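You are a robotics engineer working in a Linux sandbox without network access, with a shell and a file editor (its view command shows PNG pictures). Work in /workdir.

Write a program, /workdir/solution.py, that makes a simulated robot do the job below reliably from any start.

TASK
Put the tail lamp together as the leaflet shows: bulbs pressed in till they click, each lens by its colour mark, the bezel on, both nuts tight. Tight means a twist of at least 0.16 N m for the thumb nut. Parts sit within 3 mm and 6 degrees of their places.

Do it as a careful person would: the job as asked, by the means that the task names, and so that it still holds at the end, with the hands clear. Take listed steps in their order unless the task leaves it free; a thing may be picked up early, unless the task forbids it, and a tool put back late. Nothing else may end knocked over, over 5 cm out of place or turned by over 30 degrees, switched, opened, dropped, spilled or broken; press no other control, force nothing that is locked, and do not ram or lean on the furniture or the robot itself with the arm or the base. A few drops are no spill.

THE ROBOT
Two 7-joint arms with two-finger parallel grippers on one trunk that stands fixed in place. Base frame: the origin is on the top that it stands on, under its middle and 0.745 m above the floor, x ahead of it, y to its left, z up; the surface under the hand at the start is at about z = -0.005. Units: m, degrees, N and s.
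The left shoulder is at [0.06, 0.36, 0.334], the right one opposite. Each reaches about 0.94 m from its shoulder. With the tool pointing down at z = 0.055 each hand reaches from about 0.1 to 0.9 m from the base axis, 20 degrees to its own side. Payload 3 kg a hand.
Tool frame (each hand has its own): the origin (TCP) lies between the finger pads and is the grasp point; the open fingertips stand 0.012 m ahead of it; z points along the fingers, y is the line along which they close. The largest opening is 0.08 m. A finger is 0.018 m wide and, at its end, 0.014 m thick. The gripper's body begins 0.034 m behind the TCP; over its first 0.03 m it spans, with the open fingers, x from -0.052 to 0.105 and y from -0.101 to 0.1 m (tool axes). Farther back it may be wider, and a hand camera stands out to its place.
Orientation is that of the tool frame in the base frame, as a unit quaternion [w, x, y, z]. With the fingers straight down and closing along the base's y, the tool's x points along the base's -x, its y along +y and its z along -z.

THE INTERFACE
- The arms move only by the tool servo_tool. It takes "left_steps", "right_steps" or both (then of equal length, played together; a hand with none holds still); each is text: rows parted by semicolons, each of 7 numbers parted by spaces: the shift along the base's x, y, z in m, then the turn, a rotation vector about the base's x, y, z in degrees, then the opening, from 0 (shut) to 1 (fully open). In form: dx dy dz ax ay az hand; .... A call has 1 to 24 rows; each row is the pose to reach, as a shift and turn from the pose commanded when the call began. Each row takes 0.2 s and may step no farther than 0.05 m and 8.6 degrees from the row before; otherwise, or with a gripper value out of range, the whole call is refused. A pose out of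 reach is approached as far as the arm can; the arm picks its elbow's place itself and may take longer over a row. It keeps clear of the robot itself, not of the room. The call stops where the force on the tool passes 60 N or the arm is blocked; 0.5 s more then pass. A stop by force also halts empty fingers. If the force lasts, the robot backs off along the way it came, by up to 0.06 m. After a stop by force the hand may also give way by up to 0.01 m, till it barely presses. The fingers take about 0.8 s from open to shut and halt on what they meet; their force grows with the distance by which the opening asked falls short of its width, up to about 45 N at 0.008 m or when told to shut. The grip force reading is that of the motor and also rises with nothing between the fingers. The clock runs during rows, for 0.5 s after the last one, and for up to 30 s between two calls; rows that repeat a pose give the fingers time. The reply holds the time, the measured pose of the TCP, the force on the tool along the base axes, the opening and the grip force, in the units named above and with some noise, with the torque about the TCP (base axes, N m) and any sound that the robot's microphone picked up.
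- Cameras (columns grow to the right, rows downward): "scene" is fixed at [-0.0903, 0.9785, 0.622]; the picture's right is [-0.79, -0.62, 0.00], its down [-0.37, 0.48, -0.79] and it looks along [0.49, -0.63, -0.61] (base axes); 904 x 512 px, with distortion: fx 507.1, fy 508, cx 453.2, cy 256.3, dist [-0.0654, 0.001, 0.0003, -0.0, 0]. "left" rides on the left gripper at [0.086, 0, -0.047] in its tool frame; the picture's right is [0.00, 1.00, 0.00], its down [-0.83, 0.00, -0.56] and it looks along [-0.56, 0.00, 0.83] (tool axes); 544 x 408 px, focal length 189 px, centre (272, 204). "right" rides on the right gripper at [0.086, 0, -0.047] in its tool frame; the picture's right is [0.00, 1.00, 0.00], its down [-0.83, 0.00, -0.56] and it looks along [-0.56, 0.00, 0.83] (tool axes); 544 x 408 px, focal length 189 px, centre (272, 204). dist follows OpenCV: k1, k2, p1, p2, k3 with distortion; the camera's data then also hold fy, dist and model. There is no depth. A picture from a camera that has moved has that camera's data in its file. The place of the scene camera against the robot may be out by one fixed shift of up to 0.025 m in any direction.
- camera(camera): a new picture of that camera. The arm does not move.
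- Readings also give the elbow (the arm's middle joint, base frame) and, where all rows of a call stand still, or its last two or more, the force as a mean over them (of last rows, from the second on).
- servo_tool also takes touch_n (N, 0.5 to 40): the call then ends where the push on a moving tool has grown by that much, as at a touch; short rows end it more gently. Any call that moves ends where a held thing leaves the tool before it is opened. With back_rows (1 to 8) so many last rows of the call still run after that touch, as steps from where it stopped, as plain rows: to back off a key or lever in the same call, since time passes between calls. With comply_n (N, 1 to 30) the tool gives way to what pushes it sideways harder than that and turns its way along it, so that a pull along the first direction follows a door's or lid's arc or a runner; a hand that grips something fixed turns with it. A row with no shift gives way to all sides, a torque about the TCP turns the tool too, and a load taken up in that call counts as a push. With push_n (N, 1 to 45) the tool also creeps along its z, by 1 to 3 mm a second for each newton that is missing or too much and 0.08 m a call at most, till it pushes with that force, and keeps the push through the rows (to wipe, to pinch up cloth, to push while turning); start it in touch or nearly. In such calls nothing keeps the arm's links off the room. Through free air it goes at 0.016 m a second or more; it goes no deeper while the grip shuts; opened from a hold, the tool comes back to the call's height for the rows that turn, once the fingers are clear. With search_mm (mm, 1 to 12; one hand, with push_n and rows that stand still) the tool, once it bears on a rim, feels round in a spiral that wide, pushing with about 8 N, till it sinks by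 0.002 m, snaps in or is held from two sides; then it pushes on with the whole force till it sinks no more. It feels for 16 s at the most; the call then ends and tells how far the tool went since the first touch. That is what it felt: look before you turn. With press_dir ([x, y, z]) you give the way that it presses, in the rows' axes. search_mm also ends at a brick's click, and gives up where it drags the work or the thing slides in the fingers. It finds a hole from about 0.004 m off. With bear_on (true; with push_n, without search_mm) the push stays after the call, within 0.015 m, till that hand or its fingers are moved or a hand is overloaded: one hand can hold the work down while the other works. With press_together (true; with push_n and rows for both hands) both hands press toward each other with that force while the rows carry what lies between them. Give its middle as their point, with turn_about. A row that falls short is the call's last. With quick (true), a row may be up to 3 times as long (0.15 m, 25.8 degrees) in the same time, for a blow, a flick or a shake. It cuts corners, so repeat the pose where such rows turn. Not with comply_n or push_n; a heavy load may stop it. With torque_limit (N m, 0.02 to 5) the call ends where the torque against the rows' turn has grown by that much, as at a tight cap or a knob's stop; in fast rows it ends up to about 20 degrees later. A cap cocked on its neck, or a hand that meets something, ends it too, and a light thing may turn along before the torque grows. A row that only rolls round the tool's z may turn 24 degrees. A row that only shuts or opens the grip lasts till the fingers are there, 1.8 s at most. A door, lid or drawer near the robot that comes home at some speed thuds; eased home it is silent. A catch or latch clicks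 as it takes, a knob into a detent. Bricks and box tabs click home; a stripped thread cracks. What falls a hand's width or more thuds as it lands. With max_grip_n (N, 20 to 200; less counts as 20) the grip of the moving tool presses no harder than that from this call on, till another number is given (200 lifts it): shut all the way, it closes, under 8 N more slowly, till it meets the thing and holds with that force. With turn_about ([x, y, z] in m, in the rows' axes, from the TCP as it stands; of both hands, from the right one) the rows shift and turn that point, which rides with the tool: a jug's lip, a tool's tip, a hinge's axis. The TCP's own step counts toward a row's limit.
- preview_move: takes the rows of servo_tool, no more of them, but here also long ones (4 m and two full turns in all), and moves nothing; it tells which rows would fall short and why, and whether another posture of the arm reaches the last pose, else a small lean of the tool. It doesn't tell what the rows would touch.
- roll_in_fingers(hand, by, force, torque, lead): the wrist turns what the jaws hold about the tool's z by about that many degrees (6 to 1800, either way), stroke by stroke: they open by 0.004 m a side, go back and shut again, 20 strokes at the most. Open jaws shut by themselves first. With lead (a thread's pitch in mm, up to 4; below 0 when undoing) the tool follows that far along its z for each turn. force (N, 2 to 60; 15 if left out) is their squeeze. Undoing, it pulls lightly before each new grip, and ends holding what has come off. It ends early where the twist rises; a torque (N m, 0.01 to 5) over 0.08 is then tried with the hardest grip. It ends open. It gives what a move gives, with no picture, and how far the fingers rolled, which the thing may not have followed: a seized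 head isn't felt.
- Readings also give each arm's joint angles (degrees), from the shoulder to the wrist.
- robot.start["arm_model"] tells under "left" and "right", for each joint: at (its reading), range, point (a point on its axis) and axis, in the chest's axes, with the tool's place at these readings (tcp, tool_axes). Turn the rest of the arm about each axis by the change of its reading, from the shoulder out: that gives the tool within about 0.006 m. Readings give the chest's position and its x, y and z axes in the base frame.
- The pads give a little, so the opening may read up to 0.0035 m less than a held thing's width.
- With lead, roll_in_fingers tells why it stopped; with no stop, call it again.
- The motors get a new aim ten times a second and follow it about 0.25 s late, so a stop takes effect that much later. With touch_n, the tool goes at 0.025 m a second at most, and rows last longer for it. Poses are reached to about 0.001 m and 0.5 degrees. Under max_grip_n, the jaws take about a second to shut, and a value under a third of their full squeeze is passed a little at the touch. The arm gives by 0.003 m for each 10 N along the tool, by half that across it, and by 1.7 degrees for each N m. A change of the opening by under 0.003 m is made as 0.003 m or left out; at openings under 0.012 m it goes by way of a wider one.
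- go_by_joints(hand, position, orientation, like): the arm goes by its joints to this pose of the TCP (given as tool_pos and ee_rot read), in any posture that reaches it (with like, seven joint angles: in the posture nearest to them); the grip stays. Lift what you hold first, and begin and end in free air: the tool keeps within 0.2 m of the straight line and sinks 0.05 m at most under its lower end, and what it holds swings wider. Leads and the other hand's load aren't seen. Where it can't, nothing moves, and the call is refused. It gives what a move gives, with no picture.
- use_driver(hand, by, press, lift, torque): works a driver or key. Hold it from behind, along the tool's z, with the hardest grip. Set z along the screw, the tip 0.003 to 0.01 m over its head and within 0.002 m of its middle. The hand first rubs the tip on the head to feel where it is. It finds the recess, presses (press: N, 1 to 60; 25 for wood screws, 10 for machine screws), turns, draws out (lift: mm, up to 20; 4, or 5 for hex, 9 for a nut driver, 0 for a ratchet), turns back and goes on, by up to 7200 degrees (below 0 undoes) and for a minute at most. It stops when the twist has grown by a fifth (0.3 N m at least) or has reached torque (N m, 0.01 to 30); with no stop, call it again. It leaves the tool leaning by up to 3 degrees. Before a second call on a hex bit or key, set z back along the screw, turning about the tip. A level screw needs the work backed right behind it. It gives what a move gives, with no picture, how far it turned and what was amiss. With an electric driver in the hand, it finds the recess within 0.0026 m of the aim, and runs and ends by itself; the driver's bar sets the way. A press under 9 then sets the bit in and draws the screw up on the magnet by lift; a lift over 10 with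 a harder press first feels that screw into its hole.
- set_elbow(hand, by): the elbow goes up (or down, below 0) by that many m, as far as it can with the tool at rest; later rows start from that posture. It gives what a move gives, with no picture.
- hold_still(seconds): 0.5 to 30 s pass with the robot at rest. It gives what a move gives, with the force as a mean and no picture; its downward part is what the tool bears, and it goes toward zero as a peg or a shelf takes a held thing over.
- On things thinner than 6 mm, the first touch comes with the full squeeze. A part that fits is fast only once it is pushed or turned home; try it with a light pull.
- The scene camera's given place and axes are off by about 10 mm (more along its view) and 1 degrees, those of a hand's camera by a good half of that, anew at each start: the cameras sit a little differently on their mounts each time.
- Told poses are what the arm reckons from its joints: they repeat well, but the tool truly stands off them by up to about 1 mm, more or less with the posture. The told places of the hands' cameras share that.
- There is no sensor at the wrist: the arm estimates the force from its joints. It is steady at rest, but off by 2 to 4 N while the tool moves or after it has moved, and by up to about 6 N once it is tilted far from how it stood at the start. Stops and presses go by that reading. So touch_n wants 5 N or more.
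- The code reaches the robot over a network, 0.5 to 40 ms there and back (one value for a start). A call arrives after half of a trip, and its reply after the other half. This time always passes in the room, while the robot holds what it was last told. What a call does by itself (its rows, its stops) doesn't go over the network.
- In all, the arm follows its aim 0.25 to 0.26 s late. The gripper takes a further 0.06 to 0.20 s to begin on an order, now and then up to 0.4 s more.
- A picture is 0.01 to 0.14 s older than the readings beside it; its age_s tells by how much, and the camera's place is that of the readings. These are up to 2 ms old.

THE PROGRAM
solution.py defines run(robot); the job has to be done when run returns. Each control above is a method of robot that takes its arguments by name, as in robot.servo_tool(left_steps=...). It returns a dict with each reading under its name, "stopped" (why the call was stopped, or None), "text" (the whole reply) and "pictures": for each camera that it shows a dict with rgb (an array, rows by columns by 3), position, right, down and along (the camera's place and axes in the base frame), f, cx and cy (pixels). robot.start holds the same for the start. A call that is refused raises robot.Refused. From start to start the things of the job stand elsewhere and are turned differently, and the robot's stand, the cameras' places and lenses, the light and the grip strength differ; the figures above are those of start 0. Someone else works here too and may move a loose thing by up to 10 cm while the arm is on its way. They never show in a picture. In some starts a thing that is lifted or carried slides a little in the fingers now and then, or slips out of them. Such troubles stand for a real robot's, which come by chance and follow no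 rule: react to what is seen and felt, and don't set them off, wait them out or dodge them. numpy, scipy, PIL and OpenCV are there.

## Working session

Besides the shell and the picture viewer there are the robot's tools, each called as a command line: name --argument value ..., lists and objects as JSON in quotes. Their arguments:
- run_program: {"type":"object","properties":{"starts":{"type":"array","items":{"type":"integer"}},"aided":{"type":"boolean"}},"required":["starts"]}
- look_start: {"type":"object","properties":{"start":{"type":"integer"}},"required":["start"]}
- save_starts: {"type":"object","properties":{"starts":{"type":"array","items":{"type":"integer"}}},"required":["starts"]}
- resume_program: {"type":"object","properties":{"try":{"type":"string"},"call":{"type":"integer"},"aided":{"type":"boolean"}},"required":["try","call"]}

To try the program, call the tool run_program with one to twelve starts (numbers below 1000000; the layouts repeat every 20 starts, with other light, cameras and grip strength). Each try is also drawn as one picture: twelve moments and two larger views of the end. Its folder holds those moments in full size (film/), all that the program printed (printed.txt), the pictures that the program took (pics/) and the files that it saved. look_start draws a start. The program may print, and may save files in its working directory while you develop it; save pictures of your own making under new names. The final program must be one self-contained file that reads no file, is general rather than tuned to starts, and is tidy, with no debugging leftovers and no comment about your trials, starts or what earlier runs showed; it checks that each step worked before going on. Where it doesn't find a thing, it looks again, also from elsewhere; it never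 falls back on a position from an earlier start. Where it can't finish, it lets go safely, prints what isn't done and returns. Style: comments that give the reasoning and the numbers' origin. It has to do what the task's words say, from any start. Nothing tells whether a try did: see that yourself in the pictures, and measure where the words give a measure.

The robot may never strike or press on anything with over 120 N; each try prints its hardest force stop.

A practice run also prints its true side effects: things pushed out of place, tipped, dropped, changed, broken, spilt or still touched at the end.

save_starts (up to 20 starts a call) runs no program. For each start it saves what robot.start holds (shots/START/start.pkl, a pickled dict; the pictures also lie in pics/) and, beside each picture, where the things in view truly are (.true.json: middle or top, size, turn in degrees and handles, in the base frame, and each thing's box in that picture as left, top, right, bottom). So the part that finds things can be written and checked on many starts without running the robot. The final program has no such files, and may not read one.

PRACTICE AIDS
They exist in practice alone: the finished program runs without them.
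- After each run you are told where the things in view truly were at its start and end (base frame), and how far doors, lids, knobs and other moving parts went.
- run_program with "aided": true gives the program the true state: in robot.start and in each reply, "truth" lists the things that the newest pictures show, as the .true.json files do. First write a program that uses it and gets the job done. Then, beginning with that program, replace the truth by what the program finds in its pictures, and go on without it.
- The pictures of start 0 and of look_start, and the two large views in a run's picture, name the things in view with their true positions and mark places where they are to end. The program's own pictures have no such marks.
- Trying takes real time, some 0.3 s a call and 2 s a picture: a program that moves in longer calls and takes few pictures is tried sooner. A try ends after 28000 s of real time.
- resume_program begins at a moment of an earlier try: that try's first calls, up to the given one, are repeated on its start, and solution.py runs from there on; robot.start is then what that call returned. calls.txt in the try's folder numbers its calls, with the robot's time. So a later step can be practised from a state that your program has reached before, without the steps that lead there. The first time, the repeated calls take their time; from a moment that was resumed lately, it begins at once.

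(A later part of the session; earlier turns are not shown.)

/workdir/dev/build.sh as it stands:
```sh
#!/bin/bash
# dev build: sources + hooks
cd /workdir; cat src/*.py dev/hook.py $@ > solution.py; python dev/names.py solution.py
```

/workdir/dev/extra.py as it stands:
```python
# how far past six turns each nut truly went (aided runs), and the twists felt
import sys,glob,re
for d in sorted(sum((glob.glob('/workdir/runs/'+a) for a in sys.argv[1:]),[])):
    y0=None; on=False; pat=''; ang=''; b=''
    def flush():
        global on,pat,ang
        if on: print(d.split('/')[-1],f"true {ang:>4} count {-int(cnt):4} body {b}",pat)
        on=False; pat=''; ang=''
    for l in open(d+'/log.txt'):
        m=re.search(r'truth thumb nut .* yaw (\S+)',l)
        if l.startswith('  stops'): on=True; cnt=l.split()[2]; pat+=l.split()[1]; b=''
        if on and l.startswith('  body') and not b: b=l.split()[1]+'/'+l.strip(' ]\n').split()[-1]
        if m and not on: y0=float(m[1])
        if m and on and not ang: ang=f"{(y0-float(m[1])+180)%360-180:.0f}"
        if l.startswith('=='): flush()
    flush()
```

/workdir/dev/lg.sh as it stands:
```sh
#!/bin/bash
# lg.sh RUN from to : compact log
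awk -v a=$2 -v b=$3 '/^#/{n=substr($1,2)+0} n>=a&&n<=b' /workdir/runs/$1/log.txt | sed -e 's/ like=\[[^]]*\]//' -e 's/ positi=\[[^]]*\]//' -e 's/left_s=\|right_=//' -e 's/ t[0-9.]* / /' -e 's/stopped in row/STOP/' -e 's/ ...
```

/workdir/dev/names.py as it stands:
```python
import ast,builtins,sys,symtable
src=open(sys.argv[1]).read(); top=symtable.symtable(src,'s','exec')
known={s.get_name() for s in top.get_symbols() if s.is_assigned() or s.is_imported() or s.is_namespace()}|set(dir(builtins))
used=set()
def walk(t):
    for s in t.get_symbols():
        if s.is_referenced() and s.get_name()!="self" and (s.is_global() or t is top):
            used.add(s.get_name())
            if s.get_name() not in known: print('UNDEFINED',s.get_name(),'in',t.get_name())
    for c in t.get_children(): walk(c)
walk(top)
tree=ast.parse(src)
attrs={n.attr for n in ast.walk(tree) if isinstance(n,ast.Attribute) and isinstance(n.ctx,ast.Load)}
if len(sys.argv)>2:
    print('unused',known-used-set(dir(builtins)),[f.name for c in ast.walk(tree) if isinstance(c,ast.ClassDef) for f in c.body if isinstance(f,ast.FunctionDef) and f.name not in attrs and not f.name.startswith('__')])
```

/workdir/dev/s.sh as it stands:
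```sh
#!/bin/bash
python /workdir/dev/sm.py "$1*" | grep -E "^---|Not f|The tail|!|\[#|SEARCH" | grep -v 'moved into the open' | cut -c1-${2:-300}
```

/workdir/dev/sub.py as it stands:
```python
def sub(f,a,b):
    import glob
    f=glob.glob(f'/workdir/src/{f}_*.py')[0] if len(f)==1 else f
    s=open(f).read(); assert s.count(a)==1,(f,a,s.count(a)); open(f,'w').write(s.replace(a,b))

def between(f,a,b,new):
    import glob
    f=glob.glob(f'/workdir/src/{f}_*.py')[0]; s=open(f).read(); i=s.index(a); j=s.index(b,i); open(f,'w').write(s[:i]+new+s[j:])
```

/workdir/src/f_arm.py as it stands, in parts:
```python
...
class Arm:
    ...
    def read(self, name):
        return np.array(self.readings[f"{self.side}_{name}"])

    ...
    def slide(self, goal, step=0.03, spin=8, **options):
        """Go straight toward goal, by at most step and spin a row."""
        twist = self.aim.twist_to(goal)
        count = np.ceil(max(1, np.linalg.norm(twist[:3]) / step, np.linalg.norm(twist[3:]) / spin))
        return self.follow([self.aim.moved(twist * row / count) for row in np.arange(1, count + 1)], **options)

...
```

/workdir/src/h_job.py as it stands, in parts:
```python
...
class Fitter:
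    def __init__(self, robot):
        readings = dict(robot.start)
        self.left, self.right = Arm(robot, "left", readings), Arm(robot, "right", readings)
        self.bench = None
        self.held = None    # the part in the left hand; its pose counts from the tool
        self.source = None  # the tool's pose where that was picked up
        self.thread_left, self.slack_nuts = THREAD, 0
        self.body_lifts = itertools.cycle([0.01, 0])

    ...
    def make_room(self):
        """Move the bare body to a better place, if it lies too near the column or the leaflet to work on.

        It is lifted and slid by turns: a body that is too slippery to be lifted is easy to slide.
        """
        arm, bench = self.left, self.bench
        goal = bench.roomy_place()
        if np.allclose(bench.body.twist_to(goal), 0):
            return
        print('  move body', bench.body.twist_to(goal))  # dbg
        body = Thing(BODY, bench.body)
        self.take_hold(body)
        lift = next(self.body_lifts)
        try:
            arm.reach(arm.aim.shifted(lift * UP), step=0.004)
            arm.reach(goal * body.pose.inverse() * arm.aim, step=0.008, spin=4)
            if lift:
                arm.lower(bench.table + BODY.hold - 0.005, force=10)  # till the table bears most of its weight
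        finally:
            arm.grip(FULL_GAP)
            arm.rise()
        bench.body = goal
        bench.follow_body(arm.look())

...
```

```bash
cd /workdir && for s in 409 413 417 410; do grep "move body" runs/070_start$s/log.txt; dev/lg.sh 070_start$s 45 60 170; done
```

```text
  move body [-0.01  0.    0.   -0.   -0.    5.  ]
#45 l 1x[0 0 0 0 0 0 0] max_gr=60 -> [0.3117 0.2224 0.0195] F[-3.8 -2.8 11.3] Tz-0.45 g0.0619/63.7 q[16 26 24 147 133 -14 -52]  
#46 l 1x[0 0 0 0 0 0 0] -> [0.3118 0.2226 0.0191] F[1.1 0.7 -0.5] Tz0.25 g0.0616/64.4 q[16 26 24 147 133 -14 -52]  
#47 l 2x[-0.0096 -0.0003 0.0007 0.04 0.15 5.05 0] -> [0.3027 0.2222 0.018] F[-0.5 -0.1 -3.9] Tz-0.29 g0.0619/64.3 q[20 25 20 148 135 -12 -48]  
#48 l 1x[0 0 0 0 0 0 1] max_gr=30 -> [0.3024 0.222 0.0175] F[-0.1 0.8 -0.6] Tz-0.21 g0.0798/0.1 q[20 25 21 148 135 -12 -48]  
#49 l 5x[0 0 0.0901 0 0 0 1] -> [0.3023 0.2221 0.1105] F[-0.2 -0.3 -0.4] Tz-0.14 g0.0798/0.1 q[-16 14 52 148 155 -26 -72]  
#51 shot 9
  body 0.83 [ 0.2 -0.3 -0.2  0.  -0.  -0.6]
  move body [ 0.   -0.04  0.    0.   -0.   50.  ]
#45 l 1x[0 0 0 0 0 0 0] max_gr=60 -> [0.3079 0.3634 0.017] F[-3.9 -3.0 6.9] Tz-0.18 g0.0617/59.0 q[-4 21 -12 156 -129 -6 -57]  
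#46 l 1x[0 0 0 0 0 0 0] -> [0.3079 0.3634 0.0165] F[-1.7 -4.0 4.9] Tz0.16 g0.0617/59.1 q[-3 21 -12 156 -129 -6 -57]  
#47 l 13x[0.0005 -0.0397 0.0003 0.08 -0.01 49.99 0] -> [0.3083 0.3244 0.0151] F[-3.0 3.0 -11.1] Tz0.04 g0.0632/58.9 q[-8 19 -2 161 -109 -1 -23]  
#48 l 1x[0 0 0 0 0 0 1] max_gr=30 -> [0.3087 0.3243 0.0146] F[-1.6 1.2 0.5] Tz0.04 g0.08/0.1 q[-10 19 -1 160 -111 -1 -21]  
#49 l 5x[0 0 0.0909 0 0 0 1] -> [0.3078 0.3243 0.1077] F[-1.3 1.3 0.9] Tz-0.09 g0.08/0.1 q[75 18 -79 156 -138 -27 18]  
#51 shot 9
  body 0.88 [-0.8  1.3 -0.1  0.  -0.  -3.4]
  move body [  0.05   0.     0.     0.     0.   -35.  ]
#45 l 1x[0 0 0 0 0 0 0] max_gr=60 -> [0.2947 0.2892 0.0183] F[1.4 -0.9 0.5] Tz0.13 g0.0616/53.8 q[17 21 -14 155 -133 -7 -69]  
#46 l 1x[0 0 0 0 0 0 0] -> [0.2947 0.2892 0.0183] F[1.5 -0.5 1.1] Tz0.1 g0.0616/54.5 q[17 21 -14 155 -133 -7 -69]  
#47 l 9x[0.0497 -0.0005 0.0005 0.19 -0.19 -35.09 0] -> [0.3443 0.2885 0.0156] F[0.5 -1.2 -9.7] Tz-0.07 g0.062/53.7 q[22 26 -16 143 -148 -13 -85]  
#48 l 1x[0 0 0 0 0 0 1] max_gr=30 -> [0.3445 0.2889 0.0156] F[1.4 -2.4 -0.6] Tz0.08 g0.08/0.1 q[21 27 -16 143 -147 -13 -85]  
#49 l 5x[0 0 0.0931 0 0 0 1] -> [0.3439 0.2891 0.1126] F[2.3 -0.4 -2.7] Tz-0.13 g0.08/0.1 q[52 14 -44 145 -158 -27 -71]  
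#51 shot 9
  body 0.78 [ 0.5 -0.2 -0.2 -0.   0.   0.3]
  move body [-0.01  0.    0.   -0.    0.   -5.  ]
```

```bash
cd /workdir && python - <<'EOF'
exec(open('dev/sub.py').read())
sub('h','itertools.cycle([0.01, 0])','itertools.cycle([0, 0.01])')
sub('h','It is lifted and slid by turns: a body that is too slippery to be lifted is easy to slide.','It is slid, so that it cannot drop; should it stick, it is lifted the next time.')
EOF
dev/build.sh
```

```text
(no output)
```

run_program --starts '[310,311,312,313,314,315,316,317,318,329]'

```text
start 310: the program ran to its end; ended at 1332 s after 827 calls; force stops 0; side effects: none; picture: runs/071_start310/film.png
truly, at the start (base frame, m): lamp body middle [0.404, 0.291, 0.01], turned -73.0 degrees; orange lens middle [0.41, 0.494, 0.019], turned -90.0 degrees; red lens middle [0.41, 0.664, 0.019], turned -90.0 degrees; white lens middle [0.42, 0.579, 0.019], turned -90.0 degrees; chrome bezel middle [0.37, -0.069, 0.006], turned 2.0 degrees; pearl bulb middle [0.247, 0.683, 0.006], turned -168.0 degrees; pearl bulb middle [0.284, 0.604, 0.006], turned -100.0 degrees; pearl bulb middle [0.336, 0.515, 0.006], turned -81.0 degrees; thumb nut middle [0.3, 0.464, 0.004], turned -34.0 degrees; thumb nut middle [0.352, -0.144, 0.004], turned -88.0 degrees; tail lamp leaflet middle [0.612, 0.219, 0.123], turned -92.0 degrees; black parts tray middle [0.37, 0.579, -0.002], turned -90.0 degrees; black parts tray middle [0.371, -0.099, -0.002], turned -88.0 degrees
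truly, at the end (base frame, m): lamp body middle [0.393, 0.291, 0.01], turned -78.0 degrees; orange lens middle [0.381, 0.346, 0.031], turned -129.0 degrees; red lens middle [0.393, 0.291, 0.031], turned -119.0 degrees; white lens middle [0.405, 0.237, 0.031], turned -158.0 degrees; chrome bezel middle [0.394, 0.292, 0.014], turned 102.0 degrees; thumb nut middle [0.416, 0.186, 0.027], turned 147.0 degrees; thumb nut middle [0.37, 0.397, 0.027], turned 104.0 degrees; black parts tray middle [0.37, 0.579, -0.002], turned -90.0 degrees; red t-shirt middle [0.339, -0.335, 0.02], its own corners (two of the hem, then the upper outer ends) [[0.361, -0.345, -0.004], [0.332, -0.331, 0.048], [0.239, -0.334, -0.004], [0.435, -0.331, -0.004]], the middle of its top edge [0.248, -0.249, -0.002], 23% lying open; shallow basket middle [0.341, -0.321, 0.016], turned 0.0 degrees
calls 827 shots 86 cpu 69

start 311: the program ran to its end; ended at 1204 s after 803 calls; force stops 0; side effects: none; picture: runs/071_start311/film.png
truly, at the start (base frame, m): lamp body middle [0.283, 0.148, 0.018], turned 22.0 degrees; orange lens middle [0.357, 0.359, 0.027], turned -85.0 degrees; red lens middle [0.343, 0.528, 0.027], turned -85.0 degrees; white lens middle [0.36, 0.444, 0.027], turned -85.0 degrees; chrome bezel middle [0.329, -0.208, 0.014], turned 2.0 degrees; pearl bulb middle [0.285, 0.555, 0.015], turned 28.0 degrees; pearl bulb middle [0.254, 0.499, 0.015], turned -52.0 degrees; pearl bulb middle [0.298, 0.388, 0.015], turned 59.0 degrees; thumb nut middle [0.236, 0.318, 0.012], turned -57.0 degrees; thumb nut middle [0.312, -0.284, 0.012], turned -88.0 degrees; tail lamp leaflet middle [0.586, 0.053, 0.132], turned -85.0 degrees; black parts tray middle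 [0.31, 0.44, 0.006], turned -85.0 degrees
truly, at the end (base frame, m): lamp body middle [0.283, 0.148, 0.018], turned 22.0 degrees; orange lens middle [0.232, 0.128, 0.039], turned -174.0 degrees; red lens middle [0.283, 0.148, 0.039], turned 166.0 degrees; white lens middle [0.336, 0.169, 0.039], turned 168.0 degrees; chrome bezel middle [0.284, 0.149, 0.022], turned -158.0 degrees; thumb nut middle [0.236, 0.318, 0.012], turned -57.0 degrees; thumb nut middle [0.231, 0.008, 0.011], turned 176.0 degrees; red t-shirt middle [0.354, -0.472, 0.028], its own corners (two of the hem, then the upper outer ends) [[0.376, -0.482, 0.005], [0.346, -0.47, 0.056], [0.253, -0.48, 0.004], [0.449, -0.462, 0.004]], the middle of its top edge [0.255, -0.394, 0.007], 23% lying open; shallow basket middle [0.354, -0.459, 0.024], turned 5.0 degrees; black parts tray middle [0.31, 0.44, 0.006], turned -85.0 degrees
calls 803 shots 129 cpu 86

start 312: the program ran to its end; ended at 1327 s after 854 calls; force stops 2, the hardest at 64 N; side effects: none; picture: runs/071_start312/film.png
truly, at the start (base frame, m): lamp body middle [0.29, 0.156, 0.018], turned -138.0 degrees; orange lens middle [0.31, 0.464, 0.026], turned -88.0 degrees; red lens middle [0.304, 0.634, 0.026], turned -88.0 degrees; white lens middle [0.317, 0.549, 0.026], turned -88.0 degrees; chrome bezel middle [0.337, -0.109, 0.014], turned 2.0 degrees; pearl bulb middle [0.142, 0.602, 0.014], turned -132.0 degrees; pearl bulb middle [0.181, 0.559, 0.014], turned 77.0 degrees; pearl bulb middle [0.229, 0.531, 0.014], turned 127.0 degrees; thumb nut middle [0.223, 0.349, 0.008], turned 131.0 degrees; thumb nut middle [0.319, -0.184, 0.012], turned -88.0 degrees; tail lamp leaflet middle [0.568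, 0.21, 0.131], turned -84.0 degrees; black parts tray middle [0.338, -0.139, 0.006], turned -88.0 degrees; black parts tray middle [0.267, 0.547, 0.006], turned -88.0 degrees
truly, at the end (base frame, m): lamp body middle [0.29, 0.155, 0.018], turned -137.0 degrees; orange lens middle [0.331, 0.193, 0.038], turned 173.0 degrees; red lens middle [0.29, 0.155, 0.038], turned -96.0 degrees; white lens middle [0.249, 0.117, 0.038], turned 161.0 degrees; chrome bezel middle [0.291, 0.155, 0.022], turned -137.0 degrees; thumb nut middle [0.246, 0.397, 0.008], turned 146.0 degrees; thumb nut middle [0.369, 0.228, 0.035], turned -139.0 degrees; black parts tray middle [0.267, 0.547, 0.006], turned -88.0 degrees; red t-shirt middle [0.344, -0.378, 0.028], its own corners (two of the hem, then the upper outer ends) [[0.367, -0.386, 0.004], [0.337, -0.375, 0.055], [0.244, -0.387, 0.004], [0.439, -0.365, 0.004]], the middle of its top edge [0.244, -0.301, 0.006], 23% lying open; shallow basket middle [0.344, -0.365, 0.024], turned 6.0 degrees
calls 854 shots 117 cpu 73

start 313: the program ran to its end; ended at 1324 s after 851 calls; force stops 0; side effects: none; picture: runs/071_start313/film.png
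truly, at the start (base frame, m): lamp body middle [0.309, 0.364, 0.012], turned -171.0 degrees; orange lens middle [0.314, 0.56, 0.021], turned -80.0 degrees; red lens middle [0.284, 0.727, 0.021], turned -80.0 degrees; white lens middle [0.309, 0.645, 0.021], turned -80.0 degrees; chrome bezel middle [0.32, 0.001, 0.008], turned 18.0 degrees; pearl bulb middle [0.172, 0.734, 0.008], turned 31.0 degrees; pearl bulb middle [0.159, 0.687, 0.008], turned 98.0 degrees; pearl bulb middle [0.167, 0.612, 0.008], turned 75.0 degrees; thumb nut middle [0.202, 0.503, 0.006], turned 53.0 degrees; thumb nut middle [0.324, -0.076, 0.006], turned -72.0 degrees; black parts tray middle [0.329, -0.027, 0.0], turned -72.0 degrees; black parts tray middle [0.26, 0.636, 0.0], turned -80.0 degrees; tail lamp leaflet middle [0.568, 0.337, 0.126], turned -80.0 degrees; red t-shirt middle [0.394, -0.268, 0.022], its own corners (two of the hem, then the upper outer ends) [[0.417, -0.274, -0.001], [0.386, -0.266, 0.05], [0.295, -0.285, -0.002], [0.488, -0.247, -0.002]], the middle of its top edge [0.288, -0.2, 0.001], 23% lying open; shallow basket middle [0.393, -0.255, 0.018], turned 10.0 degrees
truly, at the end (base frame, m): lamp body middle [0.31, 0.323, 0.012], turned -123.0 degrees; orange lens middle [0.341, 0.37, 0.033], turned -154.0 degrees; red lens middle [0.309, 0.324, 0.033], turned -74.0 degrees; white lens middle [0.279, 0.277, 0.033], turned -24.0 degrees; chrome bezel middle [0.31, 0.324, 0.016], turned -123.0 degrees; thumb nut middle [0.25, 0.233, 0.029], turned -123.0 degrees; thumb nut middle [0.369, 0.414, 0.029], turned -114.0 degrees; black parts tray middle [0.26, 0.636, 0.0], turned -80.0 degrees; tail lamp leaflet middle [0.568, 0.337, 0.126], turned -80.0 degrees
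calls 851 shots 68 cpu 40

start 314: the program ran to its end; ended at 338 s after 231 calls; force stops 0; side effects: lamp bulb1 is still touched; picture: runs/071_start314/film.png
truly, at the start (base frame, m): lamp body middle [0.362, 0.235, 0.014], turned -78.0 degrees; orange lens middle [0.43, 0.452, 0.023], turned -94.0 degrees; red lens middle [0.441, 0.621, 0.023], turned -94.0 degrees; white lens middle [0.446, 0.536, 0.023], turned -94.0 degrees; chrome bezel middle [0.382, -0.107, 0.01], turned 1.0 degrees; pearl bulb middle [0.312, 0.625, 0.01], turned -135.0 degrees; pearl bulb middle [0.376, 0.554, 0.01], turned -18.0 degrees; pearl bulb middle [0.339, 0.507, 0.02], turned -94.0 degrees; thumb nut middle [0.271, 0.438, 0.008], turned 153.0 degrees; thumb nut middle [0.363, -0.183, 0.008], turned -89.0 degrees; black parts tray middle [0.396, 0.539, 0.002], turned -94.0 degrees; red t-shirt middle [0.308, -0.37, 0.024], its own corners (two of the hem, then the upper outer ends) [[0.329, -0.383, 0.001], [0.301, -0.367, 0.052], [0.208, -0.363, 0.0], [0.404, -0.373, 0.0]], the middle of its top edge [0.222, -0.279, 0.003], 23% lying open
truly, at the end (base frame, m): lamp body middle [0.362, 0.235, 0.014], turned -78.0 degrees; orange lens middle [0.43, 0.452, 0.023], turned -94.0 degrees; red lens middle [0.441, 0.621, 0.023], turned -94.0 degrees; white lens middle [0.446, 0.536, 0.023], turned -94.0 degrees; chrome bezel middle [0.382, -0.107, 0.01], turned 1.0 degrees; pearl bulb middle [0.362, 0.235, 0.032], turned -89.0 degrees; pearl bulb middle [0.365, 0.618, 0.308], turned -51.0 degrees; pearl bulb middle [0.35, 0.29, 0.032], turned 27.0 degrees; thumb nut middle [0.271, 0.438, 0.008], turned 153.0 degrees; thumb nut middle [0.363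, -0.183, 0.008], turned -89.0 degrees; black parts tray middle [0.396, 0.539, 0.002], turned -94.0 degrees; red t-shirt middle [0.308, -0.37, 0.024], its own corners (two of the hem, then the upper outer ends) [[0.329, -0.383, 0.001], [0.301, -0.367, 0.052], [0.208, -0.363, 0.0], [0.404, -0.373, 0.0]], the middle of its top edge [0.222, -0.279, 0.003], 23% lying open; shallow basket middle [0.311, -0.357, 0.02], turned -4.0 degrees
calls 231 shots 30 cpu 33

start 315: the program ran to its end; ended at 1648 s after 1006 calls; force stops 0; side effects: none; picture: runs/071_start315/film.png
truly, at the start (base frame, m): lamp body middle [0.308, 0.305, 0.012], turned 118.0 degrees; orange lens middle [0.304, 0.556, 0.021], turned -81.0 degrees; red lens middle [0.277, 0.724, 0.021], turned -81.0 degrees; white lens middle [0.3, 0.641, 0.021], turned -81.0 degrees; chrome bezel middle [0.35, 0.014, 0.008], turned 17.0 degrees; pearl bulb middle [0.13, 0.688, 0.008], turned -136.0 degrees; pearl bulb middle [0.224, 0.666, 0.008], turned -150.0 degrees; pearl bulb middle [0.173, 0.63, 0.008], turned -152.0 degrees; thumb nut middle [0.17, 0.503, 0.006], turned 59.0 degrees; black parts tray middle [0.251, 0.634, 0.0], turned -81.0 degrees; tail lamp leaflet middle [0.574, 0.344, 0.126], turned -81.0 degrees; black parts tray middle [0.359, -0.015, 0.0], turned -73.0 degrees; picking tray middle [0.174, 0.638, -0.147], turned -80.0 degrees
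truly, at the end (base frame, m): lamp body middle [0.319, 0.314, 0.012], turned 108.0 degrees; orange lens middle [0.337, 0.261, 0.033], turned -119.0 degrees; red lens middle [0.319, 0.314, 0.033], turned -30.0 degrees; white lens middle [0.302, 0.367, 0.033], turned 19.0 degrees; chrome bezel middle [0.32, 0.314, 0.016], turned -72.0 degrees; thumb nut middle [0.286, 0.416, 0.029], turned -60.0 degrees; thumb nut middle [0.353, 0.211, 0.029], turned -59.0 degrees; black parts tray middle [0.251, 0.634, 0.0], turned -81.0 degrees; tail lamp leaflet middle [0.574, 0.344, 0.126], turned -81.0 degrees
calls 1006 shots 89 cpu 47

start 316: the program ran to its end; ended at 1215 s after 776 calls; force stops 0; side effects: none; picture: runs/071_start316/film.png
truly, at the start (base frame, m): lamp body middle [0.405, 0.245, 0.014], turned 109.0 degrees; orange lens middle [0.436, 0.466, 0.023], turned -93.0 degrees; red lens middle [0.445, 0.636, 0.023], turned -93.0 degrees; white lens middle [0.451, 0.551, 0.023], turned -93.0 degrees; chrome bezel middle [0.35, -0.097, 0.01], turned -3.0 degrees; pearl bulb middle [0.286, 0.61, 0.01], turned 123.0 degrees; pearl bulb middle [0.298, 0.545, 0.01], turned -130.0 degrees; pearl bulb middle [0.281, 0.498, 0.01], turned 132.0 degrees; thumb nut middle [0.34, 0.458, 0.008], turned -93.0 degrees; thumb nut middle [0.326, -0.171, 0.008], turned -93.0 degrees; black parts tray middle [0.401, 0.553, 0.002], turned -93.0 degrees; tail lamp leaflet middle [0.632, 0.177, 0.128], turned -94.0 degrees; black parts tray middle [0.348, -0.127, 0.002], turned -93.0 degrees
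truly, at the end (base frame, m): lamp body middle [0.405, 0.245, 0.014], turned 110.0 degrees; orange lens middle [0.424, 0.192, 0.035], turned -125.0 degrees; red lens middle [0.405, 0.245, 0.035], turned -116.0 degrees; white lens middle [0.386, 0.298, 0.035], turned -146.0 degrees; chrome bezel middle [0.406, 0.245, 0.018], turned 110.0 degrees; thumb nut middle [0.369, 0.347, 0.031], turned -124.0 degrees; thumb nut middle [0.441, 0.143, 0.031], turned -75.0 degrees; black parts tray middle [0.401, 0.553, 0.002], turned -93.0 degrees; red t-shirt middle [0.32, -0.357, 0.024], its own corners (two of the hem, then the upper outer ends) [[0.341, -0.369, 0.001], [0.313, -0.353, 0.052], [0.22, -0.35, 0.0], [0.416, -0.359, 0.0]], the middle of its top edge [0.233, -0.266, 0.003], 23% lying open; shallow basket middle [0.322, -0.344, 0.02], turned -3.0 degrees
calls 776 shots 65 cpu 38

start 317: the program ran to its end; ended at 1274 s after 795 calls; force stops 0; side effects: none; picture: runs/071_start317/film.png
truly, at the start (base frame, m): lamp body middle [0.295, 0.29, 0.014], turned 155.0 degrees; orange lens middle [0.323, 0.559, 0.023], turned -80.0 degrees; red lens middle [0.292, 0.726, 0.023], turned -80.0 degrees; white lens middle [0.317, 0.644, 0.023], turned -80.0 degrees; chrome bezel middle [0.408, -0.004, 0.01], turned 5.0 degrees; pearl bulb middle [0.158, 0.729, 0.01], turned -18.0 degrees; pearl bulb middle [0.238, 0.64, 0.01], turned -143.0 degrees; pearl bulb middle [0.187, 0.558, 0.01], turned -127.0 degrees; thumb nut middle [0.195, 0.505, 0.008], turned 55.0 degrees; black parts tray middle [0.411, -0.034, 0.002], turned -85.0 degrees; tail lamp leaflet middle [0.577, 0.306, 0.128], turned -83.0 degrees; black parts tray middle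 [0.268, 0.635, 0.002], turned -80.0 degrees
truly, at the end (base frame, m): lamp body middle [0.344, 0.29, 0.014], turned 120.0 degrees; orange lens middle [0.371, 0.241, 0.035], turned -103.0 degrees; red lens middle [0.344, 0.29, 0.035], turned -12.0 degrees; white lens middle [0.316, 0.339, 0.035], turned 39.0 degrees; chrome bezel middle [0.344, 0.289, 0.018], turned 119.0 degrees; thumb nut middle [0.291, 0.384, 0.031], turned -126.0 degrees; thumb nut middle [0.397, 0.196, 0.031], turned -62.0 degrees; black parts tray middle [0.268, 0.635, 0.002], turned -80.0 degrees; red t-shirt middle [0.367, -0.287, 0.024], its own corners (two of the hem, then the upper outer ends) [[0.39, -0.295, 0.0], [0.36, -0.285, 0.052], [0.268, -0.299, 0.0], [0.462, -0.272, 0.0]], the middle of its top edge [0.266, -0.213, 0.002], 23% lying open; tail lamp leaflet middle [0.577, 0.306, 0.128], turned -83.0 degrees
calls 795 shots 68 cpu 40

start 318: the program ran to its end; ended at 1316 s after 852 calls; force stops 0; side effects: none; picture: runs/071_start318/film.png
truly, at the start (base frame, m): lamp body middle [0.312, 0.223, 0.011], turned 112.0 degrees; orange lens middle [0.405, 0.474, 0.019], turned -92.0 degrees; red lens middle [0.411, 0.644, 0.019], turned -92.0 degrees; white lens middle [0.418, 0.559, 0.019], turned -92.0 degrees; chrome bezel middle [0.38, -0.081, 0.007], turned -3.0 degrees; pearl bulb middle [0.283, 0.646, 0.007], turned -119.0 degrees; pearl bulb middle [0.363, 0.55, 0.007], turned -97.0 degrees; pearl bulb middle [0.339, 0.5, 0.007], turned -24.0 degrees; thumb nut middle [0.31, 0.464, 0.005], turned -92.0 degrees; thumb nut middle [0.356, -0.154, 0.005], turned -93.0 degrees; black parts tray middle [0.368, 0.561, -0.001], turned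 -92.0 degrees; tail lamp leaflet middle [0.606, 0.203, 0.124], turned -92.0 degrees; red t-shirt middle [0.307, -0.351, 0.021], its own corners (two of the hem, then the upper outer ends) [[0.329, -0.363, -0.003], [0.3, -0.347, 0.048], [0.207, -0.347, -0.003], [0.403, -0.351, -0.003]], the middle of its top edge [0.219, -0.262, -0.001], 23% lying open
truly, at the end (base frame, m): lamp body middle [0.311, 0.224, 0.011], turned 87.0 degrees; orange lens middle [0.308, 0.168, 0.031], turned -145.0 degrees; red lens middle [0.311, 0.224, 0.031], turned 45.0 degrees; white lens middle [0.313, 0.28, 0.031], turned 14.0 degrees; chrome bezel middle [0.311, 0.224, 0.015], turned -93.0 degrees; thumb nut middle [0.316, 0.332, 0.028], turned -146.0 degrees; thumb nut middle [0.306, 0.116, 0.028], turned -87.0 degrees; black parts tray middle [0.368, 0.561, -0.001], turned -92.0 degrees; red t-shirt middle [0.307, -0.351, 0.021], its own corners (two of the hem, then the upper outer ends) [[0.329, -0.363, -0.003], [0.3, -0.347, 0.048], [0.207, -0.347, -0.003], [0.403, -0.351, -0.003]], the middle of its top edge [0.219, -0.262, -0.001], 23% lying open; shallow basket middle [0.309, -0.338, 0.017], turned -2.0 degrees
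calls 852 shots 82 cpu 50

start 329: the program ran to its end; ended at 1487 s after 962 calls; force stops 0; side effects: none; picture: runs/071_start329/film.png
truly, at the start (base frame, m): lamp body middle [0.312, 0.223, 0.015], turned 44.0 degrees; orange lens middle [0.314, 0.548, 0.024], turned -82.0 degrees; red lens middle [0.291, 0.716, 0.024], turned -82.0 degrees; white lens middle [0.312, 0.633, 0.024], turned -82.0 degrees; chrome bezel middle [0.323, -0.033, 0.011], turned 11.0 degrees; pearl bulb middle [0.207, 0.688, 0.012], turned 7.0 degrees; pearl bulb middle [0.204, 0.649, 0.021], turned -82.0 degrees; pearl bulb middle [0.245, 0.599, 0.012], turned 115.0 degrees; thumb nut middle [0.243, 0.457, 0.005], turned -6.0 degrees; thumb nut middle [0.318, -0.11, 0.009], turned -79.0 degrees; tail lamp leaflet middle [0.577, 0.242, 0.129], turned -80.0 degrees; black parts tray middle [0.263, 0.626, 0.003], turned -82.0 degrees; black parts tray middle [0.329, -0.062, 0.003], turned -79.0 degrees
truly, at the end (base frame, m): lamp body middle [0.303, 0.223, 0.015], turned 48.0 degrees; orange lens middle [0.266, 0.181, 0.036], turned -175.0 degrees; red lens middle [0.303, 0.223, 0.036], turned -85.0 degrees; white lens middle [0.34, 0.264, 0.036], turned -35.0 degrees; chrome bezel middle [0.303, 0.222, 0.019], turned -132.0 degrees; thumb nut middle [0.375, 0.303, 0.032], turned -44.0 degrees; thumb nut middle [0.232, 0.142, 0.032], turned 65.0 degrees; black parts tray middle [0.263, 0.626, 0.003], turned -82.0 degrees; red t-shirt middle [0.366, -0.297, 0.025], its own corners (two of the hem, then the upper outer ends) [[0.388, -0.305, 0.002], [0.358, -0.295, 0.053], [0.266, -0.309, 0.001], [0.46, -0.282, 0.001]], the middle of its top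 edge [0.263, -0.224, 0.004], 23% lying open
calls 962 shots 92 cpu 73
```

```bash
cd /workdir && python dev/extra.py '071*' | sed 's/true *count/count/'; dev/s.sh 071 | grep -v '^thumb: [^#]*$'
```

```text
071_start310 count   41 body 0.78/-0.1 .....!0,...!0,...............0,-4,4,0,13,29,40,21,16,13,
071_start310 count   50 body 0.81/-0.1 ...........!1,............2,-5,-1,15,15,36,11,14,5,-5,23,27,
071_start312 count   21 body 0.84/-0.1 ....!2,...................1,14,14,4,31,37,56,
071_start313 count   27 body 0.8/-0.2 .......................-1,2,15,11,25,21,49,35,
071_start313 count   57 body 0.91/0.1 ..!0,..!0,...................-1,2,-2,-6,9,5,-10,35,21,7,-3,29,43,
071_start315 count   64 body 0.84/-0.1 ...................!-1,...2,0,-2,-2,1,-1,5,9,16,12,1,22,30,31,
071_start315 count   57 body 0.85/-0.2 ......................!1,.0,-1,2,-1,-2,3,15,9,16,20,24,33,36,
071_start316 count   14 body 0.8/-0.1 .!0,........!0,.!0,..!0,.!-1,.!-1,.......8,7,13,15,39,45,
071_start316 count   34 body 0.81/0.1 ..............!-1,.!1,......!-1,.8,4,6,13,1,7,36,47,55,
071_start317 count   22 body 0.78/-0.3 .......................-1,8,11,22,41,34,41,
071_start317 count   16 body 0.75/-0.2 ..!0,........!0,............-3,6,18,21,40,47,
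071_start318 count   28 body 0.35/-2.4 .............!1,..........2,7,14,22,7,27,7,40,
071_start318 count   39 body 0.12/1.1 .......................10,-2,2,25,16,10,15,32,-1,35,
071_start329 count   22 body 0.85/-0.3 .......................2,-7,11,22,33,43,36,
071_start329 count  141 body 0.88/-0.1 .......................6,1,-7,9,2,-10,16,12,40,21,15,-8,-8,11,13,-8,6,-17,7,29,30,14,2,-9,23,21,12,15,
--- 071_start310
The tail lamp is assembled.
--- 071_start311
thumb: g6.6 r0.69 [#502 LEFT TOOL] !#502 the thumb nut has slipped out of the fingers.
thumb: F0/4.8 g3.5 r0.39 [#584 LEFT TOOL] !#584 the thumb nut has slipped out of the fingers.
Not finished: 2 thumb nut not fitted.
--- 071_start312
bezel: g3.8 r0.55 h85 h81 h50[-0.1, -0.1, 1.8, -0.0, 0.0] s26.5 s5.2 s5.2 SEARCH[5.1, 0.8, 0.3] s5.1 h86 h81 h61 s27.1 s5.1 s5.4 SEARCH[5.2, 1.0, 0.3] s5.2 h83 h80 h62 s26.7 s1.9 F75/1.1
thumb: F0/3.5 !#720 the thumb nut is out of reach.
thumb: F0/3.8 !#742 the thumb nut is out of reach.
thumb: F0/5.5 !#764 the thumb nut is out of reach.
thumb: F0/4.0 !#786 the thumb nut is out of reach.
thumb: F0/4.1 !#808 the thumb nut is out of reach.
thumb: F0/5.2 !#830 the thumb nut is out of reach.
thumb: F0/3.4 !#852 the thumb nut is out of reach.
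Not finished: 1 thumb nut not fitted.
--- 071_start313
The tail lamp is assembled.
--- 071_start314
bulb: g0.4 r0.36 h72[-3.3, -0.7, 3.7, 49.9, 27.2] !#214 go_by_joints was refused: it found no way there; nothing move !#216 go_by_joints was refused: it found no way there; nothing move !#218 go_by_joints was refused: it found no way there; nothing move !#220 go_by_joints was refused: it found no wa
Not finished: 1 white lens not fitted, 1 red lens not fitted, 1 orange lens not fitted, 1 bezel not fitted, 2 thumb nut not fitted, 1 bulb not fitted.
--- 071_start315
bezel: g3.3 r0.45 h78 h84 h72 s27.0 s5.5 s5.5 SEARCH[5.6, 1.0, 0.8] s5.6 h75 h84 h70 s26.6 s5.7 s5.7 SEARCH[5.7, 1.6, 0.3] s5.7 h78 h82 h70 s26.9 s5.4 s5.4 SEARCH[5.7, 0.8, 0.9] s5.7 !#536 the bezel did not find its seat.
bezel: F10/5.1 g3.3 r0.45 h78 h84 h70 s26.7 s5.1 s5.1 SEARCH[5.1, 1.2, 0.2] s5.1 h81 h83 h70 s27.0 s4.7 F71/0.7
The tail lamp is assembled.
--- 071_start316
The tail lamp is assembled.
--- 071_start317
The tail lamp is assembled.
--- 071_start318
The tail lamp is assembled.
--- 071_start329
The tail lamp is assembled.
```

```bash
cd /workdir && dev/lg.sh 071_start314 196 218 330; grep REFUSED runs/071_start314/log.txt | head -2; echo; dev/lg.sh 056_start302 86 96 330; grep -h REFUSED runs/056_start302/log.txt
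```

```text
#196 l 10x[0 0 -0.0286 0 0 0 0.51] touch_=6 -> [0.3716 0.5434 0.016] F[1.1 1.8 0.1] Tz0.03 g0.0399/0.2 q[-30 19 0 159 2 2 52]  
#197 l 1x[0 0 0 0 0 0 0] max_gr=30 -> [0.3717 0.5434 0.0159] F[1.0 1.8 0.4] Tz0.05 g0.0248/29.1 q[-30 19 0 159 2 1 52]  
#198 l 5x[0 0 0.0993 0 0 0 0] -> [0.3704 0.543 0.1149] F[1.2 -0.4 -0.4] Tz-0.07 g0.0248/29.3 q[-28 -3 -3 163 0 20 53]  
#199 l 1x[-0.0226 -0.0134 0.01 0 0 0 0] -> [0.3486 0.5303 0.1244] F[0.7 -1.0 -1.1] Tz-0.21 g0.0248/28.8 q[-28 -9 -3 168 -1 21 54]  
#200 go_by l -> [0.3597 0.05 0.2399] F[1.5 0.9 0.8] Tz-0.05 g0.0248/29.0 q[44 -12 2 147 0 45 -44]  
#201 r 1x[0 0 0 0 0 0 0.4] max_gr=30 -> [0.3663 -0.6168 0.3201] F[0.7 -1.2 -2.2] Tz0.11 g0.0323/0.1 q[-39 -25 -1 146 -1 59 0]  
#202 go_by r -> [0.3549 -0.0346 0.2215] F[4.9 3.2 1.6] Tz0.74 g0.0323/0.2 q[34 12 -13 158 114 101 -79]  
#204 shot 29
  held 0.72 [-3.3 -0.7  3.7] [49.9 27.2]
#205 l 1x[0.0007 0.0033 0.0037 0 0 0 0] -> [0.3606 0.0534 0.2435] F[0.2 0.2 0.0] Tz-0.18 g0.0248/29.1 q[44 -13 2 147 0 46 -44]  
#206 r 12x[0 0.0587 0.0125 0 0 0 0.4] touch_=8 -> [0.3548 0.0239 0.2347] F[4.9 1.8 -2.3] Tz0.71 g0.0323/0.1 q[38 12 -7 154 123 96 -77]  
#207 r 1x[0 0 0 0 0 0 0] max_gr=28 -> [0.3547 0.024 0.2347] F[5.1 1.7 -2.1] Tz0.72 g0.0142/23.3 q[38 12 -7 154 123 96 -77]  
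#208 l 1x[0 0 0 0 0 0 0.46] max_gr=30 -> [0.3606 0.0532 0.2434] F[-0.2 0.3 -0.1] Tz-0.17 g0.037/0.0 q[44 -13 2 147 0 46 -44]  
#209 l 10x[-0.0007 0.0006 -0.0029 -77.62 11.3 -9.15 0.46] -> [0.3603 0.0533 0.2413] F[1.4 1.6 -0.3] Tz-0.53 g0.037/0.0 q[66 -5 -45 154 89 73 -148]  
#210 l 1x[0 0 0 0 0 0 0] max_gr=28 -> [0.3608 0.0539 0.2411] F[0.9 -0.6 0.2] Tz-0.33 g0.0238/29.0 q[66 -4 -45 154 89 74 -147]  
#211 r 1x[0 0 0 0 0 0 0.33] max_gr=30 -> [0.3549 0.0239 0.2345] F[2.9 1.6 -0.3] Tz0.48 g0.0261/0.0 q[38 12 -7 154 123 96 -77]  
#212 r 6x[0 -0.0587 -0.0125 0 0 0 0.33] -> [0.3547 -0.0355 0.2223] F[4.9 2.9 -0.9] Tz0.69 g0.0261/0.0 q[33 12 -12 158 113 100 -79]  
#213 go_by r -> [0.3658 -0.618 0.3202] F[1.2 -1.6 -0.7] Tz-0.04 g0.0261/0.0 q[-38 -25 -2 146 -1 59 0]  
#214 REFUSED go_by_joints it found no way there; nothing moved
Setback: go_by_joints was refused: it found no way there; nothing moved.
#216 REFUSED go_by_joints it found no way there; nothing moved
Setback: go_by_joints was refused: it found no way there; nothing moved.
#218 REFUSED go_by_joints it found no way there; nothing moved
Setback: go_by_joints was refused: it found no way there; nothing moved.
#214 REFUSED go_by_joints positi=[0.297, 0.123, 0.18] like=[45.0, -9.0, 0.0, 168.0, 0.0, 21.0, -45.0] it found no way there; nothing moved
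#216 REFUSED go_by_joints positi=[0.349, 0.53, 0.125] like=[-30.526, -9.0, 0.0, 168.0, 0.0, 21.0, 52.865] it found no way there; nothing moved

#86 l 1x[0 0 0 0 0 0 0.47] max_gr=30 -> [0.3598 0.0498 0.2438] F[-0.3 -0.5 -0.2] Tz-0.15 g0.0374/0.0 q[47 -13 -1 147 0 46 -44]  
#87 l 10x[-0.0001 0.0039 -0.003 -77.61 11.42 -9.25 0.47] -> [0.3605 0.0544 0.2412] F[3.7 -2.3 -0.8] Tz-0.7 g0.0374/0.1 q[68 -5 -47 154 89 73 -148]  
#88 l 1x[0 0 0 0 0 0 0] max_gr=28 -> [0.3608 0.0539 0.2411] F[5.2 -1.6 0.2] Tz-0.78 g0.0238/23.5 q[68 -4 -47 154 89 74 -147]  
#89 r 1x[0 0 0 0 0 0 0.33] max_gr=30 -> [0.3548 0.0235 0.2342] F[1.9 -2.0 -1.0] Tz-0.08 g0.0261/0.0 q[38 12 -7 154 123 96 -77]  
#90 r 6x[0 -0.0587 -0.0125 0 0 0 0.33] -> [0.3541 -0.0348 0.2222] F[2.0 -2.6 -0.3] Tz-0.14 g0.0261/0.1 q[32 12 -12 158 114 100 -79]  
#91 go_by r -> [0.3663 -0.6174 0.3197] F[2.7 1.0 -0.9] Tz-0.1 g0.0261/0.0 q[-39 -25 -1 146 0 59 0]  
#92 REFUSED go_by_joints it found no way there; nothing moved
Setback: go_by_joints was refused: it found no way there; nothing moved.
#94 go_by l -> [0.2661 0.0965 0.1254] F[0.0 -0.4 1.3] Tz-0.01 g0.0238/22.9 q[49 -10 4 168 1 21 -58]  
#95 go_by l -> [0.2778 0.0602 0.1345] F[-0.5 -2.1 1.7] Tz0.02 g0.0238/23.4 q[53 -7 -1 166 -21 15 -57]  
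#96 go_by l -> [0.2719 0.0265 0.1403] F[0.0 -2.0 1.3] Tz0.08 g0.0238/22.4 q[60 -4 -9 163 -44 8 -55]  
#92 REFUSED go_by_joints positi=[0.297, 0.123, 0.18] like=[45.0, -9.0, 0.0, 168.0, 0.0, 21.0, -45.0] it found no way there; nothing moved
```

```bash
cd /workdir && dev/lg.sh 071_start311 494 504 200; dev/lg.sh 071_start311 505 803 260 | grep -v '^#' | cut -c1-300 | head -50; dev/lg.sh 071_start311 574 586 200
```

```text
#494 l 1x[0 0 0 0 0 0 0.48] max_gr=30 -> [0.3118 -0.2834 0.1147] F[1.5 0.4 -1.2] Tz-0.11 g0.0385/0.2 q[67 40 2 93 -2 47 -40]  
#495 l 24x[0 0 -0.0706 0 0 0 0.48] touch_=6 -> [0.3118 -0.2834 0.0441] F[0.5 0.5 0.2] Tz-0.1 g0.0385/0.1 q[67 48 2 92 -2 41 -40]  
#496 l 1x[0 0 -0.0029 0 0 0 0.48] touch_=6 -> [0.3117 -0.2833 0.0418] F[1.6 -0.2 0.5] Tz-0.07 g0.0385/0.0 q[67 48 2 91 -2 41 -40]  
#498 shot 65
  follow 0.87 [0.1 0.2 0. ]
#499 l 1x[0.0001 0.0002 0 0 0 0 0.48] -> [0.3117 -0.2833 0.0418] F[1.3 -0.1 0.6] Tz-0.07 g0.0385/0.0 q[67 48 2 91 -2 41 -40]  
#500 l 8x[0 0 -0.0216 0 0 0 0.48] touch_=6 -> [0.3117 -0.2833 0.02] F[0.3 0.3 -0.4] Tz-0.08 g0.0385/0.1 q[68 50 1 90 -1 39 -41]  
#501 l 1x[0 0 0 0 0 0 0] max_gr=30 -> [0.3117 -0.2831 0.0195] F[-0.1 0.5 -0.5] Tz-0.08 g0.0227/25.7 q[68 50 1 90 -1 39 -41]  
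#502 l 5x[0 0 0.0952 0 0 0 0] -> [0.3115 -0.2832 0.1151] F[-0.2 1.3 -0.7] Tz-0.16 g0.006/0.1 q[67 40 2 93 -2 47 -40] STOP 5 (left hand): the held thing left the tool;  
Setback: the thumb nut has slipped out of the fingers.
#504 l 12x[-0.1295 0.3312 0.0099 -0.19 -0.13 0 0] -> [0.1821 0.0479 0.1248] F[0.5 0.6 0.4] Tz-0.11 g0.0/10.3 q[63 -9 6 168 3 21 -44]  
  sight thumb nut [(0.74, [0.2359, 0.3171, 0.0123], 0), (0.57, [0.4521, -0.1676, 0.0145], 90)]
  sight ring [(0.94, [0.2477, 0.5304, 0.0133], 0), (0.94, [0.2583, 0.4009, 0.0133], 0), (0.93, [0.253, 0.4657, 0.0133], 0)]
== thumb nut
  filled 0.0 0.0 [ 1.8 -0.9 -2. ] 0.2
  follow 0.77 [ 0.1  0.1 -0. ]
  grasp -3.0 6.1 True [  0.655 -53.487  25.755]
  follow 0.76 [ 0.1 -0.3  0. ]
  spot 0.13434126565276402
Setback: the thumb nut had to be moved into the open.
  sight thumb nut [(0.74, [0.2362, 0.3174, 0.0123], 0), (0.57, [0.2291, 0.0077, 0.0105], 90)]
  sight ring [(0.94, [0.2475, 0.5304, 0.0133], 0), (0.94, [0.2582, 0.4009, 0.0133], 0), (0.93, [0.2528, 0.4657, 0.0133], 0)]
== thumb nut
  filled 0.0 0.0 [ 0.9 -0.9 -4.6] 0.2
  follow 0.81 [ 0.1 -0.2 -0. ]
  grasp 3.5 1.9 False [  0.389 -64.088 -59.583]
  follow 0.86 [-0.2 -0.3 -0. ]
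Setback: the thumb nut has slipped out of the fingers.
  sight thumb nut [(0.76, [0.2361, 0.3176, 0.0123], 0), (0.61, [0.2309, 0.0194, 0.0105], 90)]
  sight ring [(0.94, [0.2475, 0.5303, 0.0133], 0), (0.93, [0.2529, 0.4656, 0.0133], 0), (0.93, [0.2581, 0.4009, 0.0133], 0)]
== thumb nut
  filled 0.0 0.0 [ 0.7 -0.6 -3.3] 0.1
  follow 0.81 [-0.1 -0.3  0. ]
  grasp 1.0 5.5 True [  0.38  -63.06  -74.416]
  follow 0.73 [ 0.  -0.3  0.1]
  spot 0.13060640844160604
Setback: the thumb nut had to be moved into the open.
  sight thumb nut [(0.75, [0.236, 0.3171, 0.0123], 0), (0.61, [0.2297, 0.0083, 0.0105], 90)]
  sight ring [(0.95, [0.2477, 0.5306, 0.0133], 0), (0.94, [0.253, 0.4657, 0.0133], 0), (0.93, [0.2582, 0.4009, 0.0133], 0)]
== thumb nut
  filled 0.0 0.0 [ 1.8 -0.6 -2.3] 0.2
  follow 0.78 [-0.2 -0.4 -0. ]
  grasp 0.8 5.8 True [  0.389 -64.052 -64.533]
  follow 0.77 [ 0.1 -0.1  0. ]
  spot 0.13361823016601154
Setback: the thumb nut had to be moved into the open.
  sight thumb nut [(0.74, [0.236, 0.3175, 0.0123], 0), (0.6, [0.2301, 0.0078, 0.0105], 90)]
  sight ring [(0.94, [0.2475, 0.5304, 0.0133], 0), (0.93, [0.2581, 0.4009, 0.0133], 0), (0.92, [0.2527, 0.4657, 0.0133], 0)]
== thumb nut
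  filled 0.0 0.0 [ 0.7 -0.8 -5. ] 0.1
  follow 0.75 [-0.1 -0.3 -0. ]
  grasp 0.8 5.8 True [  0.389 -64.055 -61.196]
  follow 0.8 [ 0.6 -0.   0. ]
  spot 0.1306698015816882
Setback: the thumb nut had to be moved into the open.
  sight thumb nut [(0.74, [0.2359, 0.3177, 0.0123], 0), (0.59, [0.23, 0.0072, 0.0105], 90)]
  sight ring [(0.94, [0.2582, 0.4009, 0.0133], 0), (0.94, [0.2475, 0.5304, 0.0133], 0), (0.92, [0.2528, 0.4657, 0.0133], 0)]
== thumb nut
  filled 0.0 0.0 [ 0.8 -0.8 -2.6] 0.2
  follow 0.76 [ 0.1 -0.2 -0. ]
  grasp 0.8 5.8 True [  0.39  -64.038 -60.419]
#574 shot 82
  follow 0.81 [ 0.1 -0.2 -0. ]
  grasp 3.5 1.9 False [  0.389 -64.088 -59.583]
#575 l 1x[0.0001 -0.0006 0 -0 0 -0.22 0.48] -> [0.2301 0.0099 0.1148] F[1.8 1.0 -0.6] Tz-0.06 g0.039/0.1 q[74 0 -7 160 40 17 -96]  
#576 l 1x[0 0 0 0 0 0 0.48] max_gr=30 -> [0.23 0.0098 0.1149] F[2.2 0.9 -0.7] Tz-0.07 g0.039/0.1 q[74 0 -7 160 40 17 -96]  
#577 l 24x[0 0 -0.0703 0 0 0 0.48] touch_=6 -> [0.2303 0.0099 0.0447] F[1.3 1.2 1.4] Tz-0.08 g0.039/0.1 q[69 16 1 152 69 11 -121]  
#578 l 1x[0 0 -0.0029 0 0 0 0.48] touch_=6 -> [0.2303 0.0099 0.0418] F[0.3 0.6 0.0] Tz-0.13 g0.039/0.0 q[69 16 2 152 70 10 -122]  
#580 shot 83
  follow 0.86 [-0.2 -0.3 -0. ]
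#581 l 1x[-0.0002 -0.0003 0 0 0 0 0.48] -> [0.2303 0.0101 0.0419] F[0.2 0.4 0.0] Tz-0.14 g0.039/0.1 q[69 16 2 152 70 10 -122]  
#582 l 9x[0 0 -0.0265 0 0 0 0.48] touch_=6 -> [0.2302 0.0098 0.0152] F[0.8 -0.1 0.3] Tz-0.14 g0.039/0.1 q[66 22 5 148 80 8 -132]  
#583 l 1x[0 0 0 0 0 0 0] max_gr=30 -> [0.2302 0.0098 0.0151] F[0.8 0.3 0.5] Tz-0.14 g0.0243/26.2 q[66 22 5 148 80 8 -132]  
#584 l 5x[0 0 0.0997 0 0 0 0] -> [0.2302 0.0098 0.088] F[0.7 0.3 -0.8] Tz-0.34 g0.0085/0.0 q[71 6 -3 157 52 14 -105] STOP 4 (left hand): the held thing left the tool;  
Setback: the thumb nut has slipped out of the fingers.
#586 l 2x[0 0 0.027 0 0 0 0] -> [0.2297 0.0101 0.115] F[1.7 0.5 -0.7] Tz-0.21 g0.0/41.1 q[71 0 -5 160 41 17 -96]  
```

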